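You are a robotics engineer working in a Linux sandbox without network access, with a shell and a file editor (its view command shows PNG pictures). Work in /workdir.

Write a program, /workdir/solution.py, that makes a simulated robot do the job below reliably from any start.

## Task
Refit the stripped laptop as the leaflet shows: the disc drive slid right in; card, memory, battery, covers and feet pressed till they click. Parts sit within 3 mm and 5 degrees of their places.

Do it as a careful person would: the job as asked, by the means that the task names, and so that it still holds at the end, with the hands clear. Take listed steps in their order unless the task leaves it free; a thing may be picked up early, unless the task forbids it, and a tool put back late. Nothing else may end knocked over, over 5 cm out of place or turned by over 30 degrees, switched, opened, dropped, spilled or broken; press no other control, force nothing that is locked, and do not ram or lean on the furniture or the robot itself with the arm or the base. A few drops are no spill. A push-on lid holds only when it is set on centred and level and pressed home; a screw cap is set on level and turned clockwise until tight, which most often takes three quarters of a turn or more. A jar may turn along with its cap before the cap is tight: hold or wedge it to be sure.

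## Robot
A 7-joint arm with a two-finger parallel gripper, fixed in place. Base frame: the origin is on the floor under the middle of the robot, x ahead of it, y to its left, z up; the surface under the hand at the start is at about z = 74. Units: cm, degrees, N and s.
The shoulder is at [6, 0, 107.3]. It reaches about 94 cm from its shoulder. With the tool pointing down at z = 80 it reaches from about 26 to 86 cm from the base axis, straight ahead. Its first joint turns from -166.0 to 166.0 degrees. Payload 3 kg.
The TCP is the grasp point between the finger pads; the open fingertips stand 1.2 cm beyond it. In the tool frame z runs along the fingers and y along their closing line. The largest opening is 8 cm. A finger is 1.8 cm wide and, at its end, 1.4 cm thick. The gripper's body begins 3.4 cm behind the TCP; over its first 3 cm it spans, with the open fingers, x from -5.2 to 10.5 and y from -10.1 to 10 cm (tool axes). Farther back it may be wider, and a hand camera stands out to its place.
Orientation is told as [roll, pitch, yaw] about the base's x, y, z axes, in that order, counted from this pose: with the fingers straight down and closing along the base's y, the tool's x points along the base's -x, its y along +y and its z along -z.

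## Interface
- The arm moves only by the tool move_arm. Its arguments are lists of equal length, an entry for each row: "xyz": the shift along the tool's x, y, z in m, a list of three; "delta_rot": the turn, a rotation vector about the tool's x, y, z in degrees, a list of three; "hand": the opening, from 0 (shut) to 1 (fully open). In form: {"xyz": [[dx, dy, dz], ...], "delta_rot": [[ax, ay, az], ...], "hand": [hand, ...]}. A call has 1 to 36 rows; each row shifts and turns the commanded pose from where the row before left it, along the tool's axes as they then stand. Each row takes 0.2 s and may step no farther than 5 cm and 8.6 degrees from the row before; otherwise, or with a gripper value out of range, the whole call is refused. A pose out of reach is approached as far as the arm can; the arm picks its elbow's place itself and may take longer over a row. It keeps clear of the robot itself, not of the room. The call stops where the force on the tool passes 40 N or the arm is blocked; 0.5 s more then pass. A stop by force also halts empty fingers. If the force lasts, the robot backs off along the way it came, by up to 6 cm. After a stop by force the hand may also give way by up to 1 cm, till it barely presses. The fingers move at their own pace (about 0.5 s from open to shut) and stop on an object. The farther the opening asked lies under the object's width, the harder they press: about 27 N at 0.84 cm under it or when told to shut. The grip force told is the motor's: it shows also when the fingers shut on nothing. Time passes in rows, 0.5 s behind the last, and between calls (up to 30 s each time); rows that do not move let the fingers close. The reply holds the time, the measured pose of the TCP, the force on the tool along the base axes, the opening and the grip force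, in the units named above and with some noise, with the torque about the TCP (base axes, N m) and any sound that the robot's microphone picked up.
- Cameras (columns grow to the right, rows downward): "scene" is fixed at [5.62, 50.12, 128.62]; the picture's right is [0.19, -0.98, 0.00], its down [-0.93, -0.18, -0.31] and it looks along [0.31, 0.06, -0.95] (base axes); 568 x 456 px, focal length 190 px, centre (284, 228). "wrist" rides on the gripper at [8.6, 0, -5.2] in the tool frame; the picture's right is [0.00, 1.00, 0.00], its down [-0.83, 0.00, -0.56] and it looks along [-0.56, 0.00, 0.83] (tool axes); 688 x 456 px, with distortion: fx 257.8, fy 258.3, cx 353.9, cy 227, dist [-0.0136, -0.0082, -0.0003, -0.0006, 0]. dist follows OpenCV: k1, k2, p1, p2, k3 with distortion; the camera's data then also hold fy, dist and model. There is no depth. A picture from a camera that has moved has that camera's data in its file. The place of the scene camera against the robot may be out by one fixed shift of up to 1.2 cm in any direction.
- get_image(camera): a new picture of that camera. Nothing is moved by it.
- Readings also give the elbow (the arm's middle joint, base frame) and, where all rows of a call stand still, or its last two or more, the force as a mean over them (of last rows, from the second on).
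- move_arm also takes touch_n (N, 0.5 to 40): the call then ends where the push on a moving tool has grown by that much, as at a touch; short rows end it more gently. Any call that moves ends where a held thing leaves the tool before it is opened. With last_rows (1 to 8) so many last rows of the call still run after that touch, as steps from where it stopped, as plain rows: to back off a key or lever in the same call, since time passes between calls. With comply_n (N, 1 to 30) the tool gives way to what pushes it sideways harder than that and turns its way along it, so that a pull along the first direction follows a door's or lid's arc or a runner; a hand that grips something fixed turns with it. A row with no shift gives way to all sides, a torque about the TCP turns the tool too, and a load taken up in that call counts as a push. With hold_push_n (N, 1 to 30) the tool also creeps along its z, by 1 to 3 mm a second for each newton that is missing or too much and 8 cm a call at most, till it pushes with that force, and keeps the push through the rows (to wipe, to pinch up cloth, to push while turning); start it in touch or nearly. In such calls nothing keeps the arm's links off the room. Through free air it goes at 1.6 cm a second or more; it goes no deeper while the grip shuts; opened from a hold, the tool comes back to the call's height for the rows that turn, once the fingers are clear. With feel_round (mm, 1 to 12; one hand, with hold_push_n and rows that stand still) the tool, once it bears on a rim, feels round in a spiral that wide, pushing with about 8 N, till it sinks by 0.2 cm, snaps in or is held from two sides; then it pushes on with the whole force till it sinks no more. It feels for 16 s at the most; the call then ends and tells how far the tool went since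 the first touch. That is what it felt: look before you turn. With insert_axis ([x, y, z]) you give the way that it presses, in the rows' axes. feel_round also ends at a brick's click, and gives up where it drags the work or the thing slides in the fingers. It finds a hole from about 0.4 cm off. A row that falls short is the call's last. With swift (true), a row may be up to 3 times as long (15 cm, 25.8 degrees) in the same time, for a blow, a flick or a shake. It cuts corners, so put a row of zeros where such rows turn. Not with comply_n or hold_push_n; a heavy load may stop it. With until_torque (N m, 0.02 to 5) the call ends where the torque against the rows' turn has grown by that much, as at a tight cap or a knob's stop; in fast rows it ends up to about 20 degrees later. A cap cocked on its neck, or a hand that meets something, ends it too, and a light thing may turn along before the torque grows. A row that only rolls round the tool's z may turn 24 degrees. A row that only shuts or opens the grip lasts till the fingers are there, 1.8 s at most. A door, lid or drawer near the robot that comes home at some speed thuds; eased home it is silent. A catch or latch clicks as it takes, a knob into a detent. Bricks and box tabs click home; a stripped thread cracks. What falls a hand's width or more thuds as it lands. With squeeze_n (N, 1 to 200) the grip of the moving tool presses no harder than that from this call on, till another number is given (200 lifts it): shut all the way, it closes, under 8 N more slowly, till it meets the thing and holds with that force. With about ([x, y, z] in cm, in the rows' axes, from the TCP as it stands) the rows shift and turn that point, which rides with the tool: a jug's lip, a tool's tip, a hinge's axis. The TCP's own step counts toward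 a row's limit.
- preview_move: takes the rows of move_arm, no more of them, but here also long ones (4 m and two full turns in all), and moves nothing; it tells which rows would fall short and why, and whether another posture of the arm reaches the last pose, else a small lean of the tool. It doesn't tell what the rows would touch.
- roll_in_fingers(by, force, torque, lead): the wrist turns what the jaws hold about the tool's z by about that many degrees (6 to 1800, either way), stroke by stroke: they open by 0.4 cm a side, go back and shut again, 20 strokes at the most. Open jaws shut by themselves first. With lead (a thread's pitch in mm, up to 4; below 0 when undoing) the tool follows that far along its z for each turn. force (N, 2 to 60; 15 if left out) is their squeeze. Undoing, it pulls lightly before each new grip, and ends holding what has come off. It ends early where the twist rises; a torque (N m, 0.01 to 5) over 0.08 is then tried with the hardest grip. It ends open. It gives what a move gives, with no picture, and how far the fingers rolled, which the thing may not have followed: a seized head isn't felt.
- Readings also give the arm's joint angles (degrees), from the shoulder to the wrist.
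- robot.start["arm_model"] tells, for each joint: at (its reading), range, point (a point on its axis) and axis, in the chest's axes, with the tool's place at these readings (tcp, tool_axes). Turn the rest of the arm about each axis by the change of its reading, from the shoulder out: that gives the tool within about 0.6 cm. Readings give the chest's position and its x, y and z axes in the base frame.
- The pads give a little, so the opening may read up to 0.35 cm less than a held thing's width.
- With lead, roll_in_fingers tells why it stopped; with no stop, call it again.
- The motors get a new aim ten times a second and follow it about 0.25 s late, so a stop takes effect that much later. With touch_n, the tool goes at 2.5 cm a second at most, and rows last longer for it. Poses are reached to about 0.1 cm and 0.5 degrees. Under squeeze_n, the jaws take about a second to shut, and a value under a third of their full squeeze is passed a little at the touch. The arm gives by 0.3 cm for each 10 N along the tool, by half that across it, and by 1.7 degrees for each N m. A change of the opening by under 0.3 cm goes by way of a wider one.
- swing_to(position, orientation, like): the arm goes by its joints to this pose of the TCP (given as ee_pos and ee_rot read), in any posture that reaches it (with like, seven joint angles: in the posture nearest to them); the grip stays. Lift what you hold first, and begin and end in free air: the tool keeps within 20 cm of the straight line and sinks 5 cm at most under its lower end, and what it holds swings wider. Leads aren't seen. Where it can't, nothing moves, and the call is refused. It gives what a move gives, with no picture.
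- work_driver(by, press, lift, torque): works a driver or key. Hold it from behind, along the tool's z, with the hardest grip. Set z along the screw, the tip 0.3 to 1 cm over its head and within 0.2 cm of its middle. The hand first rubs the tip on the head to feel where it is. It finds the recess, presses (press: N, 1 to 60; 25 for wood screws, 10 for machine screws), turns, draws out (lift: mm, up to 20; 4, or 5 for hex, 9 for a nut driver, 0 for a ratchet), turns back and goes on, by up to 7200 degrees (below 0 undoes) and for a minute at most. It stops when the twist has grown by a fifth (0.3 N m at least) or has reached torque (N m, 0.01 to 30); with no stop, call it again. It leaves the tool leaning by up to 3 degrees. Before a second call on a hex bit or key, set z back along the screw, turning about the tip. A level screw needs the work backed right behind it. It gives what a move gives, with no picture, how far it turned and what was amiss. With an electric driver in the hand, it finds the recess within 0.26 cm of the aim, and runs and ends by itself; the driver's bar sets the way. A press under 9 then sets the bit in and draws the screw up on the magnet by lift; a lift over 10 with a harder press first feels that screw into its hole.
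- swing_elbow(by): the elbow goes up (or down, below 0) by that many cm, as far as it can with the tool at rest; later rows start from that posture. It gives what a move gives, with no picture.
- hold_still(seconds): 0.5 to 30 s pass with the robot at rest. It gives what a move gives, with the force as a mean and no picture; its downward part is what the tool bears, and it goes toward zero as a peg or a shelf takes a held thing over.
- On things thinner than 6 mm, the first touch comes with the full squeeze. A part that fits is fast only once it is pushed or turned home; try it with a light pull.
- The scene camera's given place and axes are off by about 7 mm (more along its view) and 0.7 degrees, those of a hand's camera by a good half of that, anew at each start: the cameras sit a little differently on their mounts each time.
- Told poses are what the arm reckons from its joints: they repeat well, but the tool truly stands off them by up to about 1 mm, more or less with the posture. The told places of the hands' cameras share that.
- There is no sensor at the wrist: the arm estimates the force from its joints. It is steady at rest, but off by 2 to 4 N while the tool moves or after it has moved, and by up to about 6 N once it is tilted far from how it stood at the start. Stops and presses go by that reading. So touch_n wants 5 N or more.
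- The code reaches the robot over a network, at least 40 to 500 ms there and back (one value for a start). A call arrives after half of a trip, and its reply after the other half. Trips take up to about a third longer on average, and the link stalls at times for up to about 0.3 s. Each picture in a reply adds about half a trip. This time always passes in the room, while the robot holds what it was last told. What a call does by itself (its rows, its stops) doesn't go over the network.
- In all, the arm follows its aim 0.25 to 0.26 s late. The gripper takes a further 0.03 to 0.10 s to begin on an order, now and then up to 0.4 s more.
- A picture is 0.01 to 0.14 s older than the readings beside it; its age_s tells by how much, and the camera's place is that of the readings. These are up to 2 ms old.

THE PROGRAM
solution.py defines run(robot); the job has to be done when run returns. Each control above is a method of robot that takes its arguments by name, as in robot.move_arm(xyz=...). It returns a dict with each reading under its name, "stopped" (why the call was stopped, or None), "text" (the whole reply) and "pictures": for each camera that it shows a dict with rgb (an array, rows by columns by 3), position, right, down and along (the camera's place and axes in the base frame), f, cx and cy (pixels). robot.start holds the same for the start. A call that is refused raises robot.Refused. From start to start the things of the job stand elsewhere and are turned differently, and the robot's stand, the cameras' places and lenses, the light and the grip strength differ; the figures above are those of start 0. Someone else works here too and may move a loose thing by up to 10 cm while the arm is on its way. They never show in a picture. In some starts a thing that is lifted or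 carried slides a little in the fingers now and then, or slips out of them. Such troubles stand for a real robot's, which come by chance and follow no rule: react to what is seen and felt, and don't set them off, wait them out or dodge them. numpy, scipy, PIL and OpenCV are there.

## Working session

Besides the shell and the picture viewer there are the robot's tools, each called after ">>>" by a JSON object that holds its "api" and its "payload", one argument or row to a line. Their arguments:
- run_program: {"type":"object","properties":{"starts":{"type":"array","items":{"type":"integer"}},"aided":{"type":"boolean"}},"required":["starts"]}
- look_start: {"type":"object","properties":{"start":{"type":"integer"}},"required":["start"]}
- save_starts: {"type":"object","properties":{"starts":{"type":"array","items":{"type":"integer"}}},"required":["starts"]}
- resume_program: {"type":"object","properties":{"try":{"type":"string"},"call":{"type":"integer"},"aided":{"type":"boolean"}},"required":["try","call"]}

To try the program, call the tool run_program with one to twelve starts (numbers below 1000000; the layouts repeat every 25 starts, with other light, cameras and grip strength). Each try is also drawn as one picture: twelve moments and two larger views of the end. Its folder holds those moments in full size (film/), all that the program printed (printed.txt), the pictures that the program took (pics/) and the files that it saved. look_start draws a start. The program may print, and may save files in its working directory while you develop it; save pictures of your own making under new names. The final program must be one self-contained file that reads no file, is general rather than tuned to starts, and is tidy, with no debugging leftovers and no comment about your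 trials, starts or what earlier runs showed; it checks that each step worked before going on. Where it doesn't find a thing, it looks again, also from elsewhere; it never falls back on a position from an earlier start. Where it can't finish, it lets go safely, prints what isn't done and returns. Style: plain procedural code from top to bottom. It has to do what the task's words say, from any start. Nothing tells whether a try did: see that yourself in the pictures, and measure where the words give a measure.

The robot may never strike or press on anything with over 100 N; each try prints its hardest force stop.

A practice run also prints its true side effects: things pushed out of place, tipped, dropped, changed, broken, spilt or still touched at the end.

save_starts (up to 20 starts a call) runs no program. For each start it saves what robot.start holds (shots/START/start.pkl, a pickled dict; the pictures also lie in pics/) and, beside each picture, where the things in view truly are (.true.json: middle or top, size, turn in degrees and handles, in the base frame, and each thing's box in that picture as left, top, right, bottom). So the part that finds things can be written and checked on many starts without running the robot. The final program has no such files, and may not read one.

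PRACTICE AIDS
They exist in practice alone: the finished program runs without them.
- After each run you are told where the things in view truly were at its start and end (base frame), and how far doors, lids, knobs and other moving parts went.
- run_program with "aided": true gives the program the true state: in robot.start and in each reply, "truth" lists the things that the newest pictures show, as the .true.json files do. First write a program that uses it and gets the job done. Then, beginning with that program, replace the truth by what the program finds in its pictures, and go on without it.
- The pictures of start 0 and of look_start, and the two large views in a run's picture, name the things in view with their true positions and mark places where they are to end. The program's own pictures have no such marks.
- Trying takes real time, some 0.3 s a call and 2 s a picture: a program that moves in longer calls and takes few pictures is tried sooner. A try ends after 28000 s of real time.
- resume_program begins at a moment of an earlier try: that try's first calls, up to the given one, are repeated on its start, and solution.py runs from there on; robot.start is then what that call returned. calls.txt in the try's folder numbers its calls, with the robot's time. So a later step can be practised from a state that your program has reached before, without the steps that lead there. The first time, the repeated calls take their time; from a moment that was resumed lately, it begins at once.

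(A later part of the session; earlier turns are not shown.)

```bash
cd /workdir && cat src/30_motion.py src/40_find.py
```

```text
# ---------------------------------------------------------------- the arm

FLIP = np.diag([-1.0, 1.0, -1.0, 1.0])
TIP = 1.23  # from the TCP to the fingertips
CRUISE = 7.5  # the TCP's height over the bench on the empty hand's way
DOWN = np.array([0.0, 0.0, -1.0])


def hand_at(position, yaw, pitch=0.0):
    """A tool pose with the fingers down and the camera looking toward yaw; pitch turns its look farther down."""
    return pose(position, yaw) @ turn([0, pitch, 0]) @ FLIP


def backed(tool, distance):
    return tool @ pose([0, 0, -distance])


def tool_of(reading):
    T = pose(reading["ee_pos"])
    T[:3, :3] = Rotation.from_euler("xyz", reading["ee_rot"], degrees=True).as_matrix()
    return T @ FLIP


def forward(job, joints):
    """The tool's pose at these joint angles, and its Jacobian."""
    model = job["arm"]
    T, axes, points = pose(job["chest"]), [], []
    for axis, point, angle in zip(np.array(model["axis"]), model["point"], joints - np.array(model["at"])):
        axes.append(T[:3, :3] @ axis)
        points.append(apply(T, point))
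        T = T @ turn(axis * angle, point)
    tool = pose(model["tcp"])
    tool[:3, :3] = np.array(model["tool_axes"]).T
    tool = T @ tool
    return tool, np.c_[np.radians(np.cross(axes, tool[:3, 3] - points)), np.array(axes) / 3].T


def bearing(job, position):
    return np.degrees(np.arctan2(position[1] - job["shoulder"][1], position[0] - job["shoulder"][0]))


def radius(job, position):
    return length((position - job["shoulder"])[:2])


def solve(job, target, joints):
    """Joint angles near the given ones that reach the pose with the same swivel of the elbow, or None."""
    low, high = job["limits"]
    for _ in range(25):
        tool, jacobian = forward(job, joints)
        error = gap(tool, target) / [1, 1, 1, 3, 3, 3]
        if length(error) < 0.02:
            return joints
        jacobian[:, 2] = 0
        step = jacobian.T @ np.linalg.solve(jacobian @ jacobian.T + 1e-4 * np.eye(6), error)
        joints = np.clip(joints + step * min(1, 25 / np.abs(step).max()), low + 0.5, high - 0.5)
    return None


def posture(job, *targets):
    """Joint angles for the first pose from which the arm can go on through the others, and how easy that is (0 to 7).

    An easy posture has the elbow up and is well away from joint limits and singular postures.
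    """
    low, high = job["limits"]
    toward, middle = bearing(job, targets[0][:3, 3]), (low[6] + high[6]) / 2
    best, best_ease = None, 0.0
    for swivel in (0, -25, 25, -55, 55, -82, 82):
        roll = middle + wrap(toward - yaw_of(targets[0] @ FLIP) + 0.5 * swivel - middle)
        path, ease = [np.array([toward - swivel, 25, swivel, 140, -0.7 * swivel, 35, roll])], 7 - abs(swivel) / 60
        for target in targets:
            path.append(solve(job, target, path[-1]) if ease > best_ease else None)
            if path[-1] is None:
                break
            room = np.minimum(path[-1] - low, high - path[-1]) - [4, 4, 4, 0.8, 4, 4, 4]
            freedom = np.degrees(np.linalg.svd(forward(job, path[-1])[1])[1][-1])
            ease = min(ease, min(freedom, 4) + min(room.min() / 3, 3) - abs(swivel) / 60) if room.min() > 0 else 0
        else:
            if ease > best_ease:
                best, best_ease = path[1], ease
    return best, best_ease


def listen(job, reading):
    """Notes which part near the hand is heard to snap home, or to pop out again."""
    parts = [(length((seat_of(job, part) - job["tool"])[:2, 3]), part) for part in job["parts"] if part["name"] in CLICKS]
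    for word in str(reading.get("heard", "")).split():
        for distance, part in sorted(parts, key=lambda pair: pair[0]):
            if ("snap" in word or "click" in word) and not part["clicked"] and part["placed"] and distance < 12:
                part["clicked"] = True
                break
            if "pop" in word and part["clicked"]:
                part.update(clicked=False, fitted=False, pose=seat_of(job, part))
                break


def note(job, reading, aim):
    """Keeps a reply and the commanded pose; tells whether the move ran to its end."""
    whole = not reading["stopped"] and not any(key.startswith("out of reach") for key in reading)
    job["reading"], job["tool"] = reading, tool_of(reading)
    job["aim"] = aim if whole else job["tool"]
    listen(job, reading)
    return whole


def move(job, *targets, step=3.0, rest=0, opening=None, **options):
    """Takes the tool along straight lines through the targets, by step cm a row, and rests for some rows."""
    if opening is not None:
        job["opening"] = float(np.clip(opening, 0, 8))
    rows, T = [], job["aim"]
    for target in targets:
        way = gap(T, target)
        count = int(max(1, np.ceil(length(way[:3]) / step), np.ceil(length(way[3:]) / min(8, 8 * step))))
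        for _ in range(count):
            rows.append((T[:3, :3].T @ way[:3] / count / 100, T[:3, :3].T @ way[3:] / count, moved(T, way / count)))
            T = rows[-1][2]
    rows += [(np.zeros(3), np.zeros(3), T)] * rest
    for first in range(0, len(rows), 36):
        shifts, turns, aims = zip(*rows[first:first + 36])
        reading = job["robot"].move_arm(xyz=np.array(shifts).tolist(), delta_rot=np.array(turns).tolist(),
                                        hand=[job["opening"] / 8] * len(aims), **options)
        if not note(job, reading, aims[-1]):
            return False
    return True


def settle(job, target):
    """Brings the tool to the target, making up for what the arm falls short by."""
    whole = move(job, target, step=0.5, touch_n=8)
    for _ in range(3):
        error = gap(job["tool"], target)[:3]
        if not whole or length(error) > 0.5 or length(error * [1, 1, 0.7]) < 0.05:
            break
        whole = move(job, pose(0.7 * error) @ job["aim"])
    return whole


def ease_in(job, target, way, first, last=0.0, give=0.2):
    """Takes the tool along the way in short stages, from first to last cm before the target.

    It ends early at a click, or where the tool is held back so that the arm gives by so many cm (about 3 N a mm).
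    It tells how far is left to the target.
    """
    whole = settle(job, pose(-way * first) @ target)
    stages = max(1, int(np.ceil((first - last) / 0.28)))
    for left in np.linspace(first, last, stages + 1)[:-1]:
        if not whole or (target - job["tool"])[:3, 3] @ way > left + give or job["reading"].get("heard"):
            break
        whole = move(job, pose(way * (first - last) / stages) @ job["aim"], step=0.15)
    return (target - job["tool"])[:3, 3] @ way


def swing(job, target, joints):
    angles = Rotation.from_matrix((target @ FLIP)[:3, :3]).as_euler("xyz", degrees=True)
    try:
        reading = job["robot"].swing_to(position=target[:3, 3].tolist(), orientation=angles.tolist(), like=joints.tolist())
    except job["robot"].Refused:
        return False
    return note(job, reading, target)


def hops(job, first, last, depth=0):
    """Postures that lead from the first to the last so that the tool keeps near the straight line between them."""
    A, B = forward(job, first)[0], forward(job, last)[0]
    leans = [gap(np.eye(4), pose(yaw=-yaw_of(T @ FLIP)) @ T @ FLIP)[3:] for T in (A, B)]
    nearest = min(36, radius(job, A[:3, 3]), radius(job, B[:3, 3]))
    strays = False
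    for share in (0.25, 0.75, 0.5):
        joints = first + share * (last - first)
        tool, position = forward(job, joints)[0], A[:3, 3] + share * (B - A)[:3, 3]
        position += pose(yaw=bearing(job, position))[:3, 0] * max(0, nearest - radius(job, position))
        wanted = pose(position, yaw_of(tool @ FLIP)) @ turn(leans[0] + share * (leans[1] - leans[0])) @ FLIP
        error = gap(wanted, tool)
        strays |= length(error[:3]) > 2.5 or error[2] < -0.4 or length(error[3:]) > 5
    middle = solve(job, wanted, joints) if strays and depth < 4 else None
    if middle is None:
        return None if strays else [last]
    halves = hops(job, first, middle, depth + 1), hops(job, middle, last, depth + 1)
    return None if None in halves else halves[0] + halves[1]


def outward(job, tool, distance):
    """The pose shifted away from the shoulder till the wrist is at least this far from it."""
    wrist = backed(tool, 21)[:3, 3]
    return pose(pose(yaw=bearing(job, wrist))[:3, 0] * max(0.0, distance - radius(job, wrist))) @ tool


def way_down(job, target, height):
    """Poses that lead down toward the target from cruising height; they keep the wrist well out from the shoulder."""
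    over = raised(target, max(0.0, job["laptop"][2, 3] + height - target[2, 3]))
    if radius(job, backed(over, 21)[:3, 3]) > 33:
        return [over]
    return [outward(job, over, 35), raised(over, -min(over[2, 3] - target[2, 3], 1.4 if job["hold"] is None else 0.0))]


def cruise(job, tool):
    """The TCP's height at which the hand, turned like this, takes what it holds safely over everything."""
    if job["hold"] is None:
        return CRUISE
    corners = corners_of(job["held"]["name"], tool @ job["hold"]) - tool[:3, 3]
    top = max([3.2] + [corners_of(part["name"], part["seat"])[:, 2].max() for part in job["parts"] if part["fitted"]])
    return top + 1.3 + max(TIP + 0.3, np.max(0.09 * np.linalg.norm(corners[:, :2], axis=1) - corners[:, 2]))


def swings(job, start, ends):
    """The postures by which the arm swings from where it is, round the leaflet, to the first of the ends; or None."""
    stops, path = [ends], [np.array(job["reading"]["joint angles"])]
    if job["leaflet"] is not None:
        behind = pose(yaw=yaw_of(job["leaflet"]))[:3, 1]
        for T in (ends[0], start):
            depth = (T - job["leaflet"])[:3, 3] @ behind + 12
            if depth > 0:
                stops.insert(0, [pose(-behind * (depth + 1)) @ T])
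    for stop in stops:
        joints = posture(job, *stop)[0]
        leg = None if joints is None else hops(job, path[-1], joints)
        if leg is None:
            return None
        path += leg
    return path[1:]


def travel(job, target, *later):
    """Takes the tool over everything on the bench to the target or over it, in a posture that suits the later poses."""
    down = way_down(job, target, cruise(job, target))
    if posture(job, *down, target, *later)[0] is None:
        return False
    up = way_down(job, job["aim"], cruise(job, job["aim"]))[::-1]
    if length(gap(job["aim"], up[-1])) > 0.2 and not move(job, *up, step=1.5):
        return False
    path = swings(job, job["aim"], [*down, target, *later])
    if path is None and move(job, outward(job, job["aim"], 43), step=2):
        down.insert(0, outward(job, down[0], 43))
        path = swings(job, job["aim"], [*down, target, *later])
    if path is None or not all(swing(job, forward(job, joints)[0], joints) for joints in path[:-1]):
        return False
    return swing(job, down[0], path[-1]) and move(job, *down[1:], step=1.5)


def width(job):
    return job["reading"]["gripper_width"]


def force(job):
    return np.array(job["reading"].get("mean force", job["reading"]["contact_force"]))


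def look(job):
    """A new view from the hand's camera, placed by the calibrated mount."""
    reading = job["robot"].get_image(camera="wrist")
    listen(job, reading)
    view = make_view(reading["pictures"]["wrist"])
    view["tool"] = view["camera"] @ inverse(job["told mount"])
    view["tool"][:3, 3] = job["tool"][:3, 3]
    view["camera"] = view["tool"] @ job["mount"]
    view["blockers"] = [(shape(finger_pieces(width(job)), 0.1), view["tool"])]
    job["tool"] = view["tool"]
    return classify(view, white_of([view]) if job["white"] is None else job["white"])


def calibrate(job, views, laptop):
    """Fits the camera's mount and the laptop's pose together, to the edges of the laptop and of the open fingers."""
    prior = np.diag(1 / np.square([2, 2, 1, 0.05, 0.05, 5, 0.5, 0.5, 0.5, 0.6, 0.6, 0.6]))
    for reach in (5, 4, 4, 3, 3, 2, 2, 1.5, 1.5):
        normal = prior.copy()
        pull = prior @ np.r_[gap(laptop, pose(laptop[:3, 3], yaw_of(laptop))), gap(job["mount"], job["told mount"])]
        for view in views:
            fingers = dict(view["blockers"][0][0], solids=[])
            for thing, T, seen_by, share in ((SHAPES["laptop"], laptop, view, 1), (fingers, view["tool"], dict(view, blockers=[]), 0)):
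                points, slopes, offsets, clarity, _ = match_edges(seen_by, thing, T, [], reach)
                axes, eye = view["tool"][:3, :3], view["camera"][:3, 3]
                rows = np.c_[share * slopes, share * np.radians(np.cross(points - T[:3, 3], slopes)),
                             -slopes @ axes, -np.radians(np.cross(points - eye, slopes)) @ axes]
                weighted = rows.T * trust(offsets, clarity, reach) * (0.1 if share else 1)
                normal, pull = normal + weighted @ rows, pull + weighted @ offsets
        step = np.linalg.solve(normal, pull)
        laptop, job["mount"] = moved(laptop, step[:6]), moved(job["mount"], step[6:])
        for view in views:
            view["camera"] = view["tool"] @ job["mount"]
    return laptop


def mount_from_fingers(job, views):
    """A first estimate of the camera's mount: the shift that lays the open fingers' dark pads on those in the views."""
    view = dict(views[0], camera=job["told mount"])
    grey = np.log(np.mean([v["image"].mean(2) for v in views], axis=0) + 10)
    pads = views[0]["blockers"][0][0]
    outward = np.array([(0, 0, 1), (0, -1, 0), (-1.5, 0, 0), (0, 0, 1), (0, 1, 0), (-1.5, 0, 0)])[pads["lines"]]
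    best = np.zeros(3)
    for spread, apart in ((1.0, 0.14), (0.25, 0.06)):
        shifts = best + np.mgrid[-1:1:21j, -1:1:21j, -1:1:21j].reshape(3, -1).T * spread
        outer, inner = (sample(grey, project(view, pads["points"] + s * outward - shifts[:, None])) for s in (apart, -apart))
        best = shifts[np.argmax((outer - inner).mean(1))]
    job["mount"] = pose(best) @ job["told mount"]
    for view in views:
        view["camera"] = view["tool"] @ job["mount"]


def begin(robot):
    start = robot.start
    tool, chest = tool_of(start), np.array(start["chest position"])
    told = inverse(tool) @ camera_of(start["pictures"]["wrist"])
    return {"robot": robot, "reading": start, "tool": tool, "aim": tool, "opening": 8.0, "chest": chest,
            "arm": start["arm_model"], "held": None, "hold": None,
            "shoulder": chest + start["arm_model"]["point"][0], "told mount": told, "mount": told,
            "limits": np.array(start["arm_model"]["range"]).T, "white": None, "laptop": pose([0, 0, BENCH]), "leaflet": None,
            "parts": [{"name": name, "seat": pose(seat), "pose": None, "placed": False, "clicked": False, "fitted": False,
                       "tried": [], "not at": []} for name, seat in STEPS]}


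# ---------------------------------------------------------------- what lies where

def place_of(job, part):
    return job["laptop"] @ part["seat"] if part["fitted"] else part["pose"]


def parts_besides(job, part):
    return [(SHAPES[other["name"]], place_of(job, other)) for other in job["parts"]
            if other is not part and place_of(job, other) is not None]


def things_besides(job, part):
    return [(SHAPES["laptop"], job["laptop"])] + parts_besides(job, part)


def middle_of(name, T):
    solids = SHAPES[name]["solids"]
    return apply(T, (solids[:, 0].min(0) + solids[:, 1].max(0)) / 2)


def corners_of(name, T):
    return apply(T, np.concatenate([np.array(np.meshgrid(*ends.T)).reshape(3, -1).T for ends in SHAPES[name]["solids"]]))


def ground_under(job, part, point):
    """How high over the bench the things besides the part stand at this point."""
    heights = [0.15]
    for thing, T in things_besides(job, part):
        local = apply(inverse(T), point)
        for low, high in thing["solids"]:
            if np.all(local[:2] > low[:2] - 0.1) and np.all(local[:2] < high[:2] + 0.1):
                heights.append(apply(T, [*local[:2], high[2]])[2] - job["laptop"][2, 3])
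    return max(heights)


def hand_points(narrow, wide):
    """Points on the hand, each with the room it needs, while the fingers go between two openings."""
    fingers = np.r_[grid(np.linspace(-0.9, 0.9, 9), np.linspace(narrow / 2 + 0.03, wide / 2 + 1.47, 12), TIP, 0.0),
                    grid((-0.9, 0, 0.9), np.linspace(narrow / 2 + 0.03, wide / 2 + 1.55, 4), (0.3, -0.7), 0.0),
                    grid((-1, 0, 1), wide / 2 + 2.8, -2.4, 0.3)]
    wrist = [(7 * np.cos(a), 7 * np.sin(a), z, 1.5) for a in np.arange(12) * np.pi / 6 for z in (-15, -20, -25, -30)]
    return np.r_[fingers, fingers * [1, -1, 1, 1], grid(np.linspace(-4, 3.2, 7), np.linspace(-10, 10, 17), (-3.6, -8, -12), 0.6),
                 grid(np.linspace(7.5, 10.5, 4), np.linspace(-2.2, 2.2, 5), (-4, -8), 0.6), wrist]


def hand_clear(job, tool, narrow, wide, things):
    """Whether the hand at this pose keeps off the bench, the leaflet and the things, and out from under them."""
    points = hand_points(narrow, wide)
    points, room = apply(tool, points[:, :3]), points[:, 3]
    if np.any(points[:, 2] - 1.5 * room < job["laptop"][2, 3] - 0.1):
        return False
    if job["leaflet"] is not None:
        x, y, z = apply(inverse(job["leaflet"]), points).T
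        if np.any((np.abs(x) < 21.4 + room) & (y < 30 + room) & (z < 0.4 + room)):
            return False
    for thing, T in things:
        local = apply(inverse(T), points)[:, None]
        low, high = thing["solids"][:, 0] - [0, 0, 2], thing["solids"][:, 1]
        if np.any(np.minimum(local - low, high - local).min(2) > -room[:, None]):
            return False
    return True


def look_at(job, point, side=0.0, height=CRUISE, pitch=0.0):
    """A view of the point from as nearly over it as the hand can go, turned by side from the arm's direction."""
    toward, attempts = bearing(job, point), 0
    for ahead, left, extra in sorted(grid(np.arange(-18, 16, 3), np.arange(-9, 10, 3), (0, -30, 30)),
                                     key=lambda place: length(place / [1, 1, 5])):
        position = apply(pose([point[0], point[1], job["laptop"][2, 3] + height], toward), [ahead, left, 0])
        tool = hand_at(position, toward + side + extra, pitch)
        x, y, z = apply(inverse(tool @ job["mount"]), point)
        if (33.5 < radius(job, backed(tool, 21)[:3, 3]) < 76 and abs(x) < 0.7 * z and -0.55 * z < y < 0.6 * z
                and hand_clear(job, raised(tool, -1), 8, 8, [])):
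            attempts += 1
            if travel(job, tool) or attempts == 3:
                break
    move(job, rest=1, opening=8)
    return look(job)


def find_laptop(job):
    """Finds the laptop in the room's picture or by looking round, and calibrates the hand's camera on it."""
    laptop, level, bounds = SHAPES["laptop"], pose([0, 0, BENCH + 3.2]), (-60, 105, -100, 100)
    scene = make_view(job["robot"].start["pictures"]["scene"])
    plan = chart([classify(scene, white_of([scene]))], level, bounds, 0.7)
    plan["layers"][np.linalg.norm(plan["points"][..., :2], axis=2) < 24] = 0
    bearings = [bearing(job, T[:3, 3]) for _, T in candidates(laptop, plan, 6) if 25 < radius(job, T[:3, 3]) < 75]
    for toward in bearings[:2] + [bearing(job, job["tool"][:3, 3]) + turned for turned in (0, 45, -45, 90, -90)]:
        if not travel(job, hand_at(apply(pose([*job["shoulder"][:2], BENCH + 18], toward), [40, 0, 0]), toward, 12)):
            continue
        views = [look(job)]
        rough = candidates(laptop, chart(views, level, bounds, 0.7), 1)[0][1]
        rough = colour_fit(laptop, rough, views, [0.7, 0.7, 0.1, 0.1, 0.1, 3])
        found, support, colours = best_fit(laptop, [rough], views, [0.8, 0.8, 0.8, 0.5, 0.5, 2])
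        if support > 0.4 and colours > 0.55:
            break
    else:
        return False
    job["laptop"] = pose([*found[:2, 3], BENCH], yaw_of(found))
    for point, side in (([7, -3, 0], -80), ([5, -2, 0], 0), ([1, -3, 0], 80)):
        views.append(look_at(job, apply(job["laptop"], point), side, 9))
    mount_from_fingers(job, views)
    job["laptop"] = best_fit(laptop, [job["laptop"]], views, [1.2, 1.2, 0.5, 0.05, 0.05, 2])[0]
    views[0] = look_at(job, job["laptop"][:3, 3], 0, 15, 20)
    job["laptop"] = calibrate(job, views, job["laptop"])
    job["views"] = views
    return True


def track_laptop(job, views, blockers):
    """Brings the laptop's pose up to date, for it lies loose on the bench; tells whether the views show it."""
    laptop = dict(SHAPES["laptop"])
    for part in job["parts"]:
        if part["fitted"] and part["name"] == "vented cover":
            laptop["points"] = np.r_[laptop["points"], apply(part["seat"], SHAPES[part["name"]]["points"])]
            laptop["tangents"] = np.r_[laptop["tangents"], SHAPES[part["name"]]["tangents"]]
    found, support = fit(laptop, job["laptop"], views, [0.3, 0.3, 0.03, 0.01, 0.01, 1], blockers)
    if support < 0.45:
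        guesses = [job["laptop"] @ pose(yaw=yaw) for yaw in np.arange(-6, 6.1, 1.5)]
        found, support, _ = best_fit(laptop, guesses, views, [1.5, 1.5, 0.03, 0.01, 0.01, 2], blockers)
    if support > 0.35:
        job["laptop"] = pose(found[:3, 3], yaw_of(found))
    return support > 0.35


def find_leaflet(job, views):
    leaflet, lean = SHAPES["leaflet"], turn([63, 0, 0])
    poses = np.array([job["laptop"] @ pose([x, y, 0], yaw) @ lean
                      for x, y, yaw in grid(np.arange(-24, 25, 1.5), np.arange(14, 42), (-5, 0, 5))])
    rough = colour_fit(leaflet, poses[np.argmax(likeness(leaflet, poses, views))], views, [1, 1, 0.01, 0.1, 0.1, 4])
    guesses = [moved(rough, [0, 0, 0, 0, 0, yaw]) for yaw in np.arange(-5, 5.1, 0.7)]
    found, _, colours = best_fit(leaflet, guesses, views, [1.2, 1.2, 0.01, 0.03, 0.03, 3])
    if colours > 0.62:
        job["leaflet"] = found
    return colours > 0.62


def pin_down(job, part, T, views):
    """The part's exact pose near T, and how sure that is: about 0.7 for a good match, under 0.45 for none."""
    name, middle = part["name"], middle_of(part["name"], T)
    beneath = ground_under(job, part, middle)
    thing = in_clutter(SHAPES[name]) if beneath > 0.5 else SHAPES[name]
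    ground, blockers = job["laptop"][2, 3] + beneath, things_besides(job, part)
    views = sorted(views, key=lambda view: -in_sight(view, apply(T, thing["points"]), []).mean()
                   / length(view["camera"][:3, 3] - middle))[:3]
    if name == "foot":
        lies = (np.eye(4), pose([0, 0.8, 0.7]) @ turn([90, 0, 0]), pose([-0.8, 0, 1.2]) @ turn([0, 90, 0]))
        guesses = [pose([*middle[:2], ground], yaw) @ lie for yaw in range(0, 180, 12) for lie in lies]
        guesses += [T] * int(0.1 < middle[2] - ground < 2.6)
        slack = [1.0, 1.0, 0.2, 0.5, 0.5, 8]
    else:
        tilt = 15 if name in ("processor", "card", "memory") else 8 if beneath > 0.5 else 4
        turns = range(0, TURNS.get(name, 360), {"processor": 90, "card": 90, "drive": 45}.get(name, 180))
        spread = np.array([0.5, 0.5, 0.6, tilt, tilt, 10])
        guesses = [T] + [colour_fit(thing, turn(T[:3, 2] * yaw, middle) @ T, views, spread) for yaw in turns]
        best = guesses[np.argmax(likeness(thing, np.array(guesses), views))]
        for x, y in ((0, 0), (2, 0), (-2, 0), (0, 2), (0, -2)):
            guesses.append(colour_fit(thing, pose(best[:3, 3], yaw_of(best)) @ turn([x * tilt, y * tilt, 0]), views, spread / 2))
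        slack = [0.4, 0.4, 0.4, tilt / 2, tilt / 2, 5]
    found, support, colours = best_fit(thing, guesses, views, slack, blockers)
    if name == "foot" and found[:3, 2] @ T[:3, 2] < -0.5:
        found = found @ FOOT_OVER
    if abs(middle_of(name, found)[2] - job["laptop"][2, 3] - 2.6) > 2.8:
        return found, 0.0
    return found, support ** 0.65 * colours ** 0.35


def find_part(job, part, views, cluttered=False):
    """Seeks the part in the views: on the free bench, leaving out what other things account for, or else on top of them."""
    name, thing = part["name"], in_clutter(SHAPES[part["name"]]) if cluttered else SHAPES[part["name"]]
    twins = [(other, T) for other, T in parts_besides(job, part) if other is SHAPES[name]]
    known = [] if job["leaflet"] is None else [(SHAPES["leaflet"], job["leaflet"])]
    unexplained = without(views, known if cluttered else known + things_besides(job, part))
    roughs = []
    for height in (1.8, 3.0) if cluttered else (0.2 if name in ("foot", "battery") else 1.2,):
        plan = chart(unexplained, raised(job["laptop"], height + thing["spots"][0][0][0, 2]), (-66, 56, -24, 42), 0.3)
        roughs += candidates(thing, plan, 16 if name == "foot" else 5)
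    best = 0.45
    for score, rough in sorted(roughs, key=lambda rough: -rough[0]):
        if score > 0.25 and best < 0.68:
            found, sure = pin_down(job, part, rough, views)
            ruled_out = part["not at"] + 9 * [middle_of(name, T) for _, T in twins]
            sure -= 0.15 * sum(length(middle_of(name, found) - point) < 1.0 for point in ruled_out)
            if sure > best:
                part["pose"], best = found, sure
    return best


def survey(job, side=0.0):
    """Looks the bench over, on both sides of the laptop, for the leaflet and the loose parts."""
    views = job["views"] + [look_at(job, apply(job["laptop"], [0, 6, 0]), side, 14)]
    job["white"] = white_of(views) if job["white"] is None else job["white"]
    views = [classify(view, job["white"]) for view in views]
    if not find_leaflet(job, views):
        views += [look_at(job, apply(job["laptop"], [x, 4, 0]), -x, 16, -8) for x in (-12, 12)]
        find_leaflet(job, views)
    for x, y, pitch in ((-28, 6, 10), (-44, -8, 15), (0, -14, 25), (33, -8, 20), (33, 9, 8)):
        views.append(look_at(job, apply(job["laptop"], [x, y, 0]), side, 14, pitch))
    find_leaflet(job, views)
    for part in sorted(job["parts"], key=lambda part: ("drive", "vented cover", part["name"]).index(part["name"])):
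        if place_of(job, part) is None:
            find_part(job, part, views)
    job["views"] = []
    return views


def search(job, part, near):
    """Looks for a part that isn't where it was: first round that point, then over the whole bench from two sides."""
    part["pose"] = None
    for side in (None, -25, 25):
        views = survey(job, side) if side else [look_at(job, near, turned, 13, 20) for turned in (-35, 35)]
        for cluttered in (False, True):
            if part["pose"] is None:
                find_part(job, part, views, cluttered)
        if part["pose"] is not None:
            return True
    return False


def locate(job, part):
    """Measures a loose part's pose in two close views, searching for it if need be; tells whether it was found."""
    for _ in range(3):
        if part["pose"] is None and not search(job, part, job["tool"][:3, 3]):
            return False
        middle = middle_of(part["name"], part["pose"])
        height = max(CRUISE, min(12, np.ptp(SHAPES[part["name"]]["points"][:, 0])))
        views = [look_at(job, middle, side, height, 2 * (height - CRUISE)) for side in (-40, 40)]
        part["pose"], sure = pin_down(job, part, part["pose"], views)
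        if sure > 0.55:
            return True
        part["pose"] = None
        part["not at"].append(middle)
    return False
```

```bash
cd /workdir && cat src/50_pick.py
```

```text
# ---------------------------------------------------------------- picking up

def ease_of(job, tool):
    """How easily the arm brings the tool down to this pose: from 0, not at all, to 7."""
    return posture(job, *way_down(job, backed(tool, 2.2), CRUISE), tool)[1]


def seat_of(job, part):
    return job["laptop"] @ part["seat"]


def squared(job, part, T):
    """Of the poses in which the part looks as it does at T, the one turned least from its seat."""
    off = wrap(yaw_of(T) - yaw_of(job["laptop"]))
    return T @ pose(yaw=wrap(off, TURNS.get(part["name"], 360)) - off)


def entry_height(part):
    """A height over the seat at which the part is clear of the seat's walls."""
    return 2.1 if part["name"] == "battery" else 1.0 if part["name"] == "disk" else 0.8


def room_to_open(job, part, tool, breadth, margin):
    """Whether fingers that hold the part at this pose can open by the margin, with room to spare from other parts."""
    return (hand_clear(job, raised(tool, -0.02), breadth, breadth + margin, [(SHAPES["laptop"], job["laptop"])])
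            and hand_clear(job, raised(tool, -0.08), breadth - 0.3, breadth + margin + 0.6, parts_besides(job, part)))


def release_height(job, part, grasp, breadth):
    """How far over its seat the fingers have room to let go of the part; None if they can't bring it near enough."""
    for lift in np.arange(0, 1.3, 0.04):
        if room_to_open(job, part, raised(seat_of(job, part) @ grasp, lift), breadth, 0.3):
            return lift
    return None


def grasps(part, at_seat):
    """Ways to grip the part, best first: a cost, a label, the tool's pose in the part's frame, and the width.

    A part is carried in a full grip; one that lies at its seat is better taken by the fingertips, to set it deeper.
    """
    ways, inverted = [], part["name"] == "foot" and tilt_of(part["pose"]) > 135
    for rank, (x, y, tip, yaw, breadth) in enumerate(GRIPS[part["name"]]):
        for flip, short in grid((0, 180), (0, 0.25, 0.5)):
            slope = np.degrees(np.arcsin((part["pose"] @ pose(yaw=yaw + flip))[2, 1]))
            failures = sum(1 + (short == other) for same, other in part["tried"] if same == rank)
            for roll in {0.0, -slope / 2, -slope} if 3 < abs(slope) < 42 else {0.0}:
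                for pitch in (47, -47) if inverted else (0, 10, -10, 20, -20, 30, -30, 47, -47):
                    height = tip + short + 0.9 * abs(np.sin(np.radians(pitch))) - breadth / 2 * abs(np.sin(np.radians(roll)))
                    grasp = pose([x, y, 0], yaw + flip) @ turn([roll, 0, 0]) @ backed(hand_at([0, 0, height], 0, pitch), TIP)
                    cost = rank + abs(pitch) / 8 + abs(roll) / 4 + short * (1 if at_seat and not inverted else 10) + 2 * failures
                    ways.append((cost, (rank, short), FOOT_OVER @ grasp if inverted else grasp, breadth))
    return sorted(ways, key=lambda way: way[0])


def choose_grasp(job, part):
    """The best grip that is in reach and clear of other things, if possible one that also serves at the seat."""
    things = things_besides(job, part)
    floor = min(corners_of(part["name"], part["pose"])[:, 2].min(), job["laptop"][2, 3] + 0.45)
    best, best_cost = None, np.inf
    for cost, label, grasp, breadth in grasps(part, length(gap(part["pose"], seat_of(job, part))[:2]) < 2):
        tool, seated = part["pose"] @ grasp, seat_of(job, part) @ grasp
        for margin in (1.8, 1.0, 0.6, 0.3):
            opening = min(8, breadth + margin)
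            lowest = apply(tool, grid((-0.9, 0.9), (-opening / 2 - 1.35, opening / 2 + 1.35), TIP))[:, 2].min()
            if cost < best_cost and lowest > floor - 0.06 and hand_clear(job, tool, breadth, opening + 0.2 * margin, things):
                here, there, lift = ease_of(job, tool), ease_of(job, seated), release_height(job, part, grasp, breadth)
                twist = max(abs(wrap(yaw_of(T @ FLIP) - bearing(job, T[:3, 3]))) for T in (tool, seated))
                total = cost + 1 / margin + twist / 400 + (7 - here) / 6
                total += 14 if lift is None or not there else 4 * lift / entry_height(part) + (7 - there) / 6
                if total < best_cost and here:
                    best, best_cost = (label, grasp, breadth, opening), total
                break
    return best


def refit(job, part, T, views, slack):
    return fit(SHAPES[part["name"]], T, views, slack, things_besides(job, part))


def grip(job, part, label, grasp, breadth, opening):
    """Goes down to the part, checking that it is still there, and shuts the fingers; tells whether they hold it."""
    hover = backed(part["pose"] @ grasp, 2.4)
    part["tried"].append(label)
    if not travel(job, hover, part["pose"] @ grasp) or not move(job, hover, step=1.0, opening=opening, rest=1):
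        return False
    found, support = refit(job, part, part["pose"], [look(job)], [0.1, 0.1, 0.01, 0.1, 0.1, 0.7])
    if support < 0.35:
        part["tried"].pop()
        return False
    part["pose"], target, spare = found, found @ grasp, 0.5 - label[1]
    if ease_in(job, target, target[:3, 2], 0.55 + spare / 2, give=0.15) < 0.33 + spare / 2:
        if (job["aim"] - job["tool"])[:3, 3] @ target[:3, 2] > 0.06:
            move(job, backed(job["tool"], 0.03))
        hold = inverse(job["tool"]) @ found
        hold[1, 3] = inverse(grasp)[1, 3]
        if not move(job, rest=3, opening=0):
            move(job, backed(job["tool"], -0.1), rest=3)
        if 0.75 * breadth - 0.2 < width(job) < breadth + 0.15:
            job.update({"held": part, "hold": hold, "held width": width(job), "held support": 0.5})
            part["tried"].pop()
            return True
        if width(job) < 0.2 and len(part["tried"]) > 1:
            part["not at"].append(middle_of(part["name"], found))
            part["pose"] = None
        move(job, rest=2, opening=opening)
    move(job, backed(job["tool"], 2.5), step=0.6)
    return False


def holding(job):
    """Whether the part is still in the fingers; if it has slipped out, its place is no longer known."""
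    if job["hold"] is not None and width(job) < min(0.2, job["held width"] / 2):
        job["hold"] = job["held"]["pose"] = None
    return job["hold"] is not None


def track_held(job, part, view):
    """Brings the part's pose in the hand up to date, for it may slide there; tells whether it is still held well."""
    if not holding(job):
        return False
    thing, axes = SHAPES[part["name"]], view["tool"][:3, :3]
    found, support = fit(thing, view["tool"] @ job["hold"], [view], [0.15, 0.08, 0.04, 0.4, 2, 1], axes=axes)
    if support < 0.8 * job["held support"]:
        guesses = [view["tool"] @ pose([x, 0, z]) @ turn([0, pitch, 0], [0, 0, 1]) @ job["hold"]
                   for x, z, pitch in grid(np.arange(-1.2, 1.3, 0.3), (-0.5, -0.25, 0, 0.25), (-24, -16, -8, 0, 8, 16, 24))]
        fits = [fit(thing, T, [view], [0.3, 0.1, 0.2, 3, 6, 2], axes=axes) for T in guesses]
        gains = [better - support - 0.012 * length(gap(found, other)[3:]) for other, better in fits]
        if max(gains) > 0.08:
            found, support = fits[np.argmax(gains)]
    job["hold"], job["held support"], part["pose"] = inverse(view["tool"]) @ found, support, found
    return support > 0.25 and abs(width(job) - job["held width"]) < 0.7


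def let_go(job):
    """Eases off, opens the fingers a little and draws them off the part."""
    if job["aim"][2, 3] < job["tool"][2, 3] - 0.15:
        move(job, raised(job["aim"], job["tool"][2, 3] - job["aim"][2, 3] - 0.08), step=0.3)
    move(job, rest=2, opening=width(job) + 0.52)
    move(job, backed(job["aim"], 2.2), step=0.4)
    job["hold"] = None


def pick_up(job, part):
    if not locate(job, part):
        return False
    part["pose"] = squared(job, part, part["pose"])
    choice = choose_grasp(job, part)
    if choice is None and part["name"] == "foot" and tilt_of(part["pose"]) > 45:
        part["pose"] = part["pose"] @ FOOT_OVER
        choice = choose_grasp(job, part)
    if choice is None or not grip(job, part, *choice):
        return False
    move(job, raised(job["aim"], 2.0), step=0.5)
    return track_held(job, part, look(job))


def set_aside(job, part):
    """Sets the held part down on the laptop's flat left half, as upright as the hand allows, to take a better grip."""
    things, spots = things_besides(job, part), ((-9.7, -0.5), (-9.7, -7), (-9.7, 3.5))
    for lean, yaw, spot in sorted(grid((0, 8, -8, 16, -16, 24, -24), np.arange(-180, 180, 30), range(3)),
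                                  key=lambda way: abs(way[0]) + abs(way[1]) / 100 + way[2]):
        if not holding(job):
            return
        T = job["laptop"] @ pose(yaw=yaw) @ turn(inverse(job["hold"])[:3, 1] * lean)
        T[:3, 3] += apply(job["laptop"], [*spots[int(spot)], 0]) - middle_of(part["name"], T)
        corners = apply(inverse(job["laptop"]), corners_of(part["name"], T))
        tool = T @ inverse(job["hold"])
        tips = apply(inverse(job["laptop"]) @ tool, grid((-0.9, 0.9), (-width(job) / 2 - 1.8, width(job) / 2 + 1.8), TIP))
        tool = raised(tool, 3.23 - min(corners[:, 2].min(), tips[:, 2].min()))
        if np.ptp(corners[:, 0]) < 11 and hand_clear(job, tool, width(job), width(job) + 0.8, things) and travel(job, tool):
            ease_in(job, tool, DOWN, 0.55, give=0.12)
            break
    else:
        move(job, raised(job["aim"], job["laptop"][2, 3] + TIP - job["aim"][2, 3]), step=0.3, touch_n=6)
    if holding(job):
        part["pose"], part["tried"] = job["tool"] @ job["hold"], []
        let_go(job)
```

```bash
cd /workdir && cat src/60_place.py src/90_run.py
```

```text
# ---------------------------------------------------------------- fitting

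def line_up(job, part):
    """Looks at the held part and the laptop; gives the tool's pose that seats the part and the height to let go at."""
    view = look(job)
    if not track_held(job, part, view) or not track_laptop(job, [view], parts_besides(job, None)):
        return None, None
    grasp = inverse(job["hold"])
    return seat_of(job, part) @ grasp, release_height(job, part, grasp, width(job) + 0.1)


def put_in(job, part):
    """Lowers the held part into its seat, feeling round if it catches, and lets go; tells whether it got that far."""
    grasp = inverse(job["hold"])
    if release_height(job, part, grasp, width(job) + 0.1) is None or not travel(job, seat_of(job, part) @ grasp):
        return False
    goal, lift = line_up(job, part)
    for x, y in ((0, 0), (0, 0), (0.1, 0), (-0.1, 0), (0, 0.1), (0, -0.1), (0, 0)):
        if lift is not None:
            hover = raised(goal, max(entry_height(part), lift + 0.2) + 0.1)
            move(job, hover, step=0.5, rest=1, touch_n=8 if job["aim"][2, 3] > hover[2, 3] else 40)
            goal, lift = line_up(job, part)
        if lift is None:
            return False
        part["placed"], goal = True, pose(job["laptop"][:3, :2] @ [x, y]) @ goal
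        beyond = 0.28 if part["name"] in CLICKS and not lift else 0.0
        left = ease_in(job, goal, DOWN, max(entry_height(part), lift + 0.2), lift - beyond, give=0.25)
        if part["clicked"] or left < max(lift + 0.14, entry_height(part) - 0.7) or not holding(job):
            break
    let_go(job)
    part["pose"] = seat_of(job, part)
    return True


def inspect(job, part):
    """How far the part is off its seat, in two close views: three shifts and three turns, or None if it isn't there."""
    views = [look_at(job, middle_of(part["name"], seat_of(job, part)), side) for side in (-50, 50)]
    track_laptop(job, views, parts_besides(job, None))
    thing, seat = in_clutter(SHAPES[part["name"]]), seat_of(job, part)
    size = np.ptp(thing["points"], axis=0)
    guesses = [seat @ pose([0, 0, z]) @ turn(np.degrees([x / size[1], y / size[0], 0])) for z, x, y in
               ((0, 0, 0), (0.3, 0, 0), (0.6, 0, 0), (0.2, 0.4, 0), (0.2, -0.4, 0), (0.2, 0, 0.4), (0.2, 0, -0.4))]
    fits = [refit(job, part, T, views, [0.2, 0.2, 0.2, 4, 4, 3]) for T in guesses + [pin_down(job, part, seat, views)[0]]]
    colours = likeness(thing, np.array([T for T, _ in fits]), views)
    found, support = fits[np.argmax([support for _, support in fits] + colours)]
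    if support < 0.35:
        return None
    part["pose"] = found
    return gap(np.eye(4), inverse(seat) @ found)


def press(job, part, give):
    """Presses on the part's middle with the shut fingers; till it clicks, they rub it toward its seat and round it.

    A battery that lies right down without a click has missed its catch, and is drawn back to where it can be gripped.
    """
    top = SHAPES[part["name"]]["solids"][:2, 1, 2].max() + 0.03
    tools = [seat_of(job, part) @ hand_at([0, 0, top + TIP], GRIPS[part["name"]][0][3] + flip) for flip in (0, 180)]
    tool = max(tools, key=lambda tool: ease_of(job, tool))
    off = gap(seat_of(job, part), part["pose"])[:3]
    rub = [(0, 1.1)] if part["name"] == "battery" and off[2] < 0.2 else [(0, 0), *circle(0, 0, 0.25)[::4], (0, 0)]
    if travel(job, tool) and move(job, rest=2, opening=0):
        ease_in(job, pose(off * [1, 1, 0]) @ tool, DOWN, max(0.0, off[2]) + 0.5, -give, give)
        for shift in rub:
            if not part["clicked"]:
                depth = tool[2, 3] - job["tool"][2, 3] + min(give, 0.5)
                move(job, pose(job["laptop"][:3, :2] @ shift) @ raised(tool, -depth), step=0.1)
        move(job, job["tool"], raised(job["tool"], 2.5), step=0.5)


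def secure(job, part):
    """Checks that the part sits right and has clicked if it is to, pressing it where it lies in its seat but isn't home."""
    for give in (0.45, 0.7, None) if part["name"] in CLICKS else (0.15, 0.2, None):
        if part["clicked"]:
            return True
        off = inspect(job, part)
        if off is None or length(off[:2]) > 0.5 or length(off[3:5]) > 18 or abs(off[5]) > 6:
            return False
        if part["name"] not in CLICKS and off[2] < 0.13 and length(off[:2]) < 0.2 and length(off[3:]) < 2.5:
            return True
        if part["name"] == "foot" and give != 0.45 and off[2] < 0.12:
            part["pose"] = part["pose"] @ FOOT_OVER
            return False
        if give:
            press(job, part, give)
    return False


def fit_part(job, part):
    """Fetches the part, sets it into its seat and secures it; starts afresh from wherever it lies if that fails."""
    if part["name"] == "battery" and not part["placed"]:
        park_battery(job, part)
    if part["placed"] and secure(job, part):
        return True
    for _ in range(TRIES):
        if pick_up(job, part) and put_in(job, part) and secure(job, part):
            return True
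        if holding(job):
            set_aside(job, part)
    return False



def park_battery(job, part):
    """Lays the battery into its open bay a little behind its seat, to be taken by its top edges and pressed home."""
    seat = part["seat"]
    part["seat"] = pose([0, 0.9, 0]) @ seat
    for _ in range(TRIES):
        if pick_up(job, part) and put_in(job, part):
            break
        if holding(job):
            set_aside(job, part)
    part.update(seat=seat, placed=False)


# ---------------------------------------------------------------- the job

def run(robot):
    job = begin(robot)
    if not find_laptop(job):
        print("Not done: the laptop wasn't found.")
        return
    survey(job)
    for _ in range(2 * len(STEPS)):
        part = next((part for part in job["parts"] if not part["fitted"]), None)
        if part is None or not (fit_drive(job, part) if part["name"] == "drive" else fit_part(job, part)):
            break
        part["fitted"] = True
    look_at(job, job["laptop"][:3, 3], 0, 18, 20)
    missing = [part["name"] for part in job["parts"] if not part["fitted"]]
    print("Not fitted: " + ", ".join(missing) + "." if missing else "All parts are fitted.")
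```

```bash
cd /workdir && cat src/70_drive.py; cat dev/dbg.py; cat dev/ed.py; cat dev/mkd.sh dev/lg.sh
```

```text
# ---------------------------------------------------------------- the disc drive

def drag(job, part, point, path):
    """Presses the open fingertips on the drive at this point of its top and slides it through the level poses of the path."""
    start, things = part["pose"], things_besides(job, part)
    height = job["laptop"][2, 3] + 1.5 if tilt_of(start) > 3 else start[2, 3]
    levels = [pose([*T[:2, 3], height], yaw_of(T)) for T in [start] + path]
    best, best_ease = None, 0.0
    for yaw in range(0, 360, 30):
        touch = pose([*point, 1.28], yaw) @ turn([0, 3, 0]) @ hand_at([-0.7, 0, TIP], 0)
        tools = [T @ touch for T in levels[:-1:1 + len(levels) // 8] + levels[-1:]]
        if all(hand_clear(job, tool, 8, 8.6, things) for tool in tools):
            ease = posture(job, *way_down(job, tools[0], CRUISE), *tools)[1] / (1 + abs(touch[:2, 1] @ point))
            if ease > best_ease:
                best, best_ease, hold = tools, ease, inverse(touch)
    if best is None or not travel(job, *best) or not move(job, rest=1, opening=8):
        return False
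    ease_in(job, best[0], DOWN, 0.3, -0.6, give=0.5)
    way = [raised(T @ inverse(hold), job["tool"][2, 3] - best[0][2, 3] - 0.55) for T in levels]
    for _ in range(6):
        if move(job, *way, step=0.45):
            break
        way = way[np.argmin([length(gap(job["tool"], tool)) for tool in way]):]
    part["pose"] = job["tool"] @ hold
    move(job, raised(job["tool"], 2), step=0.5)
    return True


def line_up_drive(job, part):
    """Slides the drive to where it has room to turn, turns it, and brings it before its bay.

    It turns while it slides round in small loops, for its stand then hardly resists the turn.
    """
    yaw = wrap(yaw_of(part["pose"]) - yaw_of(job["laptop"]))
    clear, before = job["laptop"] @ pose([-27.3, -9.0, 0]), job["laptop"] @ pose([-24.6, -3.8, 0])
    if tilt_of(part["pose"]) > 3:
        uphill = part["pose"][2, :2] / length(part["pose"][2, :2])
        return drag(job, part, 2.5 * uphill, [clear @ pose(yaw=yaw)])
    if abs(yaw) < 6:
        return drag(job, part, np.zeros(2), [before])
    loops = [clear @ pose([0.6 * np.cos(a / 4.5), 1.2 * np.sin(a / 4.5), 0], a) for a in np.linspace(yaw, 0, int(abs(yaw) / 3) + 2)]
    return drag(job, part, np.zeros(2), loops + [before]) or drag(job, part, np.zeros(2), loops[:len(loops) // 2])


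def start_drive(job, part):
    """Slides one far corner of the drive into the bay and against its wall, and then the other."""
    corners = ((-17.3, -9.65, 3), (-16.3, -9.7, 3), (-16.2, -10.15, 3), (-16.0, -10.12, 0), (-14.8, -9.98, 0))
    path = [job["laptop"] @ pose([x, y, 0], yaw) @ pose([-6.67, 6.38, 0]) for x, y, yaw in corners]
    return drag(job, part, np.array([-2.5, 0.0]), path)


def push_drive(job, part):
    """Pushes on the drive's front plate with the sides of the fingers; tells whether it is home then."""
    front = apply(inverse(job["laptop"]) @ part["pose"], [-6.67, 0, 0])[0]
    for yaw in (0, 180):
        first, last = (job["laptop"] @ hand_at([x, -3.6, 1.8 + TIP], yaw) for x in (front - 1.6, -18.12))
        if travel(job, first, last) and move(job, raised(first, 1.8), step=1.0, opening=1.2):
            if not move(job, first, step=0.3, touch_n=6):
                return False
            ease_in(job, last, job["laptop"][:3, 0], 0.4, -0.12, give=0.12)
            pushed = job["tool"]
            move(job, pose(-0.7 * job["laptop"][:3, 0]) @ pushed, step=0.4)
            part["pose"] = part["pose"] @ pose([apply(inverse(part["pose"]), pushed[:3, 3])[0] + 7.57, 0, 0])
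            views = [look_at(job, apply(job["laptop"], [-18, -3.6, 2]), side, 8) for side in (-90, -20)]
            track_laptop(job, views, parts_besides(job, None))
            part["pose"], support = refit(job, part, part["pose"], views, [0.2, 0.05, 0.02, 0.1, 0.1, 0.2])
            return support > 0.3 and length(gap(seat_of(job, part), part["pose"])[:2]) < 0.22
    return False


def fit_drive(job, part):
    """Takes the drive a step nearer home each time, going by where it is seen to lie."""
    for _ in range(2 * TRIES):
        if not locate(job, part):
            return False
        if length((inverse(job["laptop"]) @ part["pose"])[:2, 3] - [-20, -3.6]) < 6:
            views = [look_at(job, apply(job["laptop"], [-17, -3.6, 2]), side, 10) for side in (-75, 0)]
            track_laptop(job, views, parts_besides(job, None))
            part["pose"] = refit(job, part, part["pose"], views, [0.2, 0.2, 0.05, 0.3, 0.3, 1])[0]
        off = gap(np.eye(4), inverse(seat_of(job, part)) @ part["pose"])
        if off[0] < -15.5 or abs(off[1]) > 1 or length(off[3:]) > 5:
            line_up_drive(job, part)
        elif off[0] < -12:
            start_drive(job, part)
        elif push_drive(job, part):
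            return True
    return False




# ======== debug layer
import pickle,time,os,sys,traceback
np.set_printoptions(suppress=True,linewidth=220,precision=2)
_BASE=['stopped','text','time','ee_pos','ee_rot','contact_force','torque','gripper_width','gripper_force','joint angles','elbow',"joints allow a turn about the tool's z of",'chest position','chest axes','truth','pictures','mean force','stops so far','arm_model']
_D=dict(n=0,depth=0,log=None,job=None,sum=[],t0=time.time())
def _log(*a): print('  '*_D['depth']+' '.join(str(x) for x in a),file=_D['log'],flush=True)
def _rel(T):
    R=inverse(_D['job']['laptop'])@T;return np.r_[R[:3,3],gap(np.eye(4),pose(yaw=-yaw_of(R))@R)[3:5],yaw_of(R)]
def _fmt(x):
    if isinstance(x,np.ndarray) and x.shape==(4,4): return str(_rel(x if x[2,2]>-.3 else x@FLIP))
    if isinstance(x,dict): return x.get('name','v%s'%x.get('id','') if 'image' in x else '')
    if isinstance(x,(list,tuple)): return '('+','.join(_fmt(i) for i in x[:5])+')'
    if isinstance(x,(float,np.floating)): return '%.2f'%x
    return str(x)
class _R:
    def __init__(s,r): s.r=r;s.start=r.start;s.Refused=r.Refused
    def __getattr__(s,n):
        def f(**k):
            try: r=getattr(s.r,n)(**k)
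            except s.r.Refused as e: _log('REFUSED',n,str(e)[:200]);raise
            _D['n']+=1;_D['last']=r
            if 'left the tool' in str(r.get('stopped'))+r['text']: _D['sum'].append('SLIP#%d'%_D['n'])
            if 'limit at' in str(r.get('stopped')): _D['sum'].append('FORCE#%d'%_D['n'])
            if r.get('heard'): _D['sum'].append(r['heard'])
            if time.time()-_D['t0']>LIMIT: raise SystemExit('time limit')
            ex=[(a[:40],str(v)[:110]) for a,v in r.items() if a not in _BASE]+([r['stopped'][:80]] if r.get('stopped') and n!='move_arm' else [])
            if n!='get_image' and(n=='move_arm' or ex):
                L=_D['job']['laptop'];_log('#%d'%_D['n'],n[:2],'t%.0f'%r['time'],_rel(tool_of(r)@FLIP),'F',(np.array(r.get('mean force',r['contact_force']))@L[:3,:3]).round(1),'w',r['gripper_width'],*ex)
            return r
        return f
def _wrap(name,args=True):
    g=globals()[name]
    def f(*a,**k):
        if args:_log(name,*[_fmt(x) for x in a[1:]]);_D['depth']+=1
        h0=_D['job']['hold']
        try: r=g(*a,**k)
        finally: _D['depth']-=args
        job=_D['job']
        if name=='track_held' and job['hold'] is not None and h0 is not None and (length(gap(h0,job['hold'])[:3])>.22 or length(gap(h0,job['hold'])[3:])>4): _D['sum'].append('slid#%d%s'%(_D['n'],gap(h0,job['hold'])[[0,2,4]].round(2).tolist()))
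        if name=='track_held' and job['hold'] is None: _log('LOST')
        elif name=='track_held': _log('held',gap(np.eye(4),FLIP@job['hold']@pose(yaw=-yaw_of(FLIP@job['hold']))),'yaw %.1f'%yaw_of(FLIP@job['hold']),'s %.2f'%job['held support'],'at',_fmt(a[1]['pose']),_fmt(a[2]),r)
        elif name=='track_laptop': _log('laptop',job['laptop'][:3,3],'%.2f'%yaw_of(job['laptop']),'s %.2f'%_D['sup'],_fmt(a[1]),r)
        elif name=='choose_grasp': _log('grasp',None if r is None else (r[0],_fmt(a[1]['pose']@r[1]),r[3],'lift',release_height(job,a[1],r[1],r[2])))
        elif name=='pin_down': _log('pin',a[1]['name'],_fmt(r),_fmt(a[3]) if len(a[3])<4 else '')
        elif name=='ease_in': _log('ease_in',_fmt(a[1]),a[3:],'left %.2f'%r)
        else: _log('->',name,_fmt(r))
        if name in('grip','put_in','press','set_aside','search','inspect','line_up_drive','start_drive','push_drive'): _D['sum'].append(name[:4]+('' if r is True or r is np.True_ or name in('press','set_aside') else ':'+','.join('%.2g'%round(x,2) for x in r) if isinstance(r,np.ndarray) else ':'+_fmt(r)))
        return r
    globals()[name]=f
for _n in('find_laptop','survey','search','locate','grip','set_aside','put_in','inspect','press','line_up_drive','start_drive','push_drive'):_wrap(_n)
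for _n in('track_held','track_laptop','choose_grasp','pin_down','find_leaflet','refit','ease_in'):_wrap(_n,False)
_fit=fit
def fit(*a,**k):
    r=_fit(*a,**k);_D['sup']=r[1];return r
_travel=travel
def travel(job,T,*l):
    r=_travel(job,T,*l)
    _D['nt']=0 if r else _D.get('nt',0)+1
    if not r:_log('no travel',_fmt(T),job['reading']['stopped'],job['reading']['joint angles'])
    if _D['nt']>8: raise SystemExit('too many failed travels')
    return r
_look=look
def look(job):
    v=_look(job);v['id']=_D['n']
    pickle.dump(dict(view={k:x for k,x in v.items() if k not in('image','colours','blockers')},rgb=cv2.imencode('.png',np.asarray(_D['last']['pictures']['wrist']['rgb'],np.uint8))[1],width=width(job),truth=_D['last'].get('truth'),job={k:x for k,x in job.items() if k not in('robot','views','reading')}),open('v%d.pkl'%_D['n'],'wb'))
    return v
def run(robot):
    _D['log']=open('log.txt','w');robot=_R(robot);t0=time.time()
    if RESUME:
        job=pickle.load(open(RESUME,'rb'));_D['n']=job.pop('n');job['robot']=robot;_D['job']=job
        for p,(n,s) in zip(job['parts'],STEPS): p['seat']=pose(s)
    else:
        job=_D['job']=begin(robot)
        if not find_laptop(job): print('NO LAPTOP');return
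        survey(job);_log('parts',*['\n   %s %s'%(p['name'],_fmt(p['pose'])) for p in job['parts']])
    for _ in range(26):
        todo=[(i,part) for i,part in enumerate(job['parts']) if not(part['fitted'] or part.get('skipped') or (ONLY and i not in ONLY))]
        if not todo: break
        i,part=todo[0]
        job['reading']={k:v for k,v in job['reading'].items() if k!='pictures'}
        pickle.dump(dict({k:x for k,x in job.items() if k!='robot'},n=_D['n']),open('job%d_%d.pkl'%(i,_D['n']),'wb'))
        _log('=====',i,part['name'],'call',_D['n']);_D['sum']=[];n0=_D['n']
        part['fitted']=fit_drive(job,part) if part['name']=='drive' else fit_part(job,part)
        part['skipped']=not part['fitted']
        if VERBOSE or not part['fitted'] or len(_D['sum'])>5 or any(w[:4] in('slid','SLIP','FORC','sear') for w in _D['sum']): print(i,part['name'],n0,'OK' if part['fitted'] else 'FAILED',*_D['sum'][:14])
        if not part['fitted'] and not GO_ON: break
    look_at(job,job['laptop'][:3,3],0,18,20)
    print('fitted',sum(bool(p['fitted']) for p in job['parts']),'clicks',sum(p['clicked'] for p in job['parts']),'calls',_D['n'],'t',job['reading']['time'],'real %.0f'%(time.time()-t0),'L',job['laptop'][:3,3],'%.2f'%yaw_of(job['laptop']))
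_run=run
def run(robot):
    try: _run(robot)
    except Exception as e: print('CRASH',repr(e),[(f.name,f.lineno) for f in traceback.extract_tb(e.__traceback__) if f.name!='f'][2:])
LIMIT=900;RESUME=None;ONLY=None;GO_ON=True;VERBOSE=True
import re
class F:
    def __init__(s,p): import glob; s.p=glob.glob('/workdir/src/%s*'%p)[0] if p[0].isdigit() else p; s.s=open(s.p).read()
    def fn(s,name,new):
        m=re.search(r'^def %s\(.*?(?=^def |^# ---|^[A-Z]+ = |\Z)'%name,s.s,re.S|re.M);assert m,name
        s.s=s.s[:m.start()]+(new.strip('\n')+'\n\n\n' if new.strip() else '')+s.s[m.end():];return s.w()
    def rep(s,a,b):
        assert s.s.count(a)==1,(s.s.count(a),a);s.s=s.s.replace(a,b);return s.w()
    def w(s): open(s.p,'w').write(s.s);return s
#!/bin/bash
cd /workdir; cat src/*.py dev/dbg.py > solution.py; echo "$1" >> solution.py; python3 -m py_compile solution.py; date
#!/bin/bash
# usage: lg.sh run from to
awk -v a=$2 -v b=$3 '{ if (match($0,/#[0-9]+ /)) n=substr($0,RSTART+1,RLENGTH-2)+0; if (n>=a && n<=b) print }' /workdir/runs/$1*/log.txt | sed -E 's/ +/ /g; s/\[ /[/g; s/; the commanded pose is now.*//' | cut -c1-${W:-150}
```

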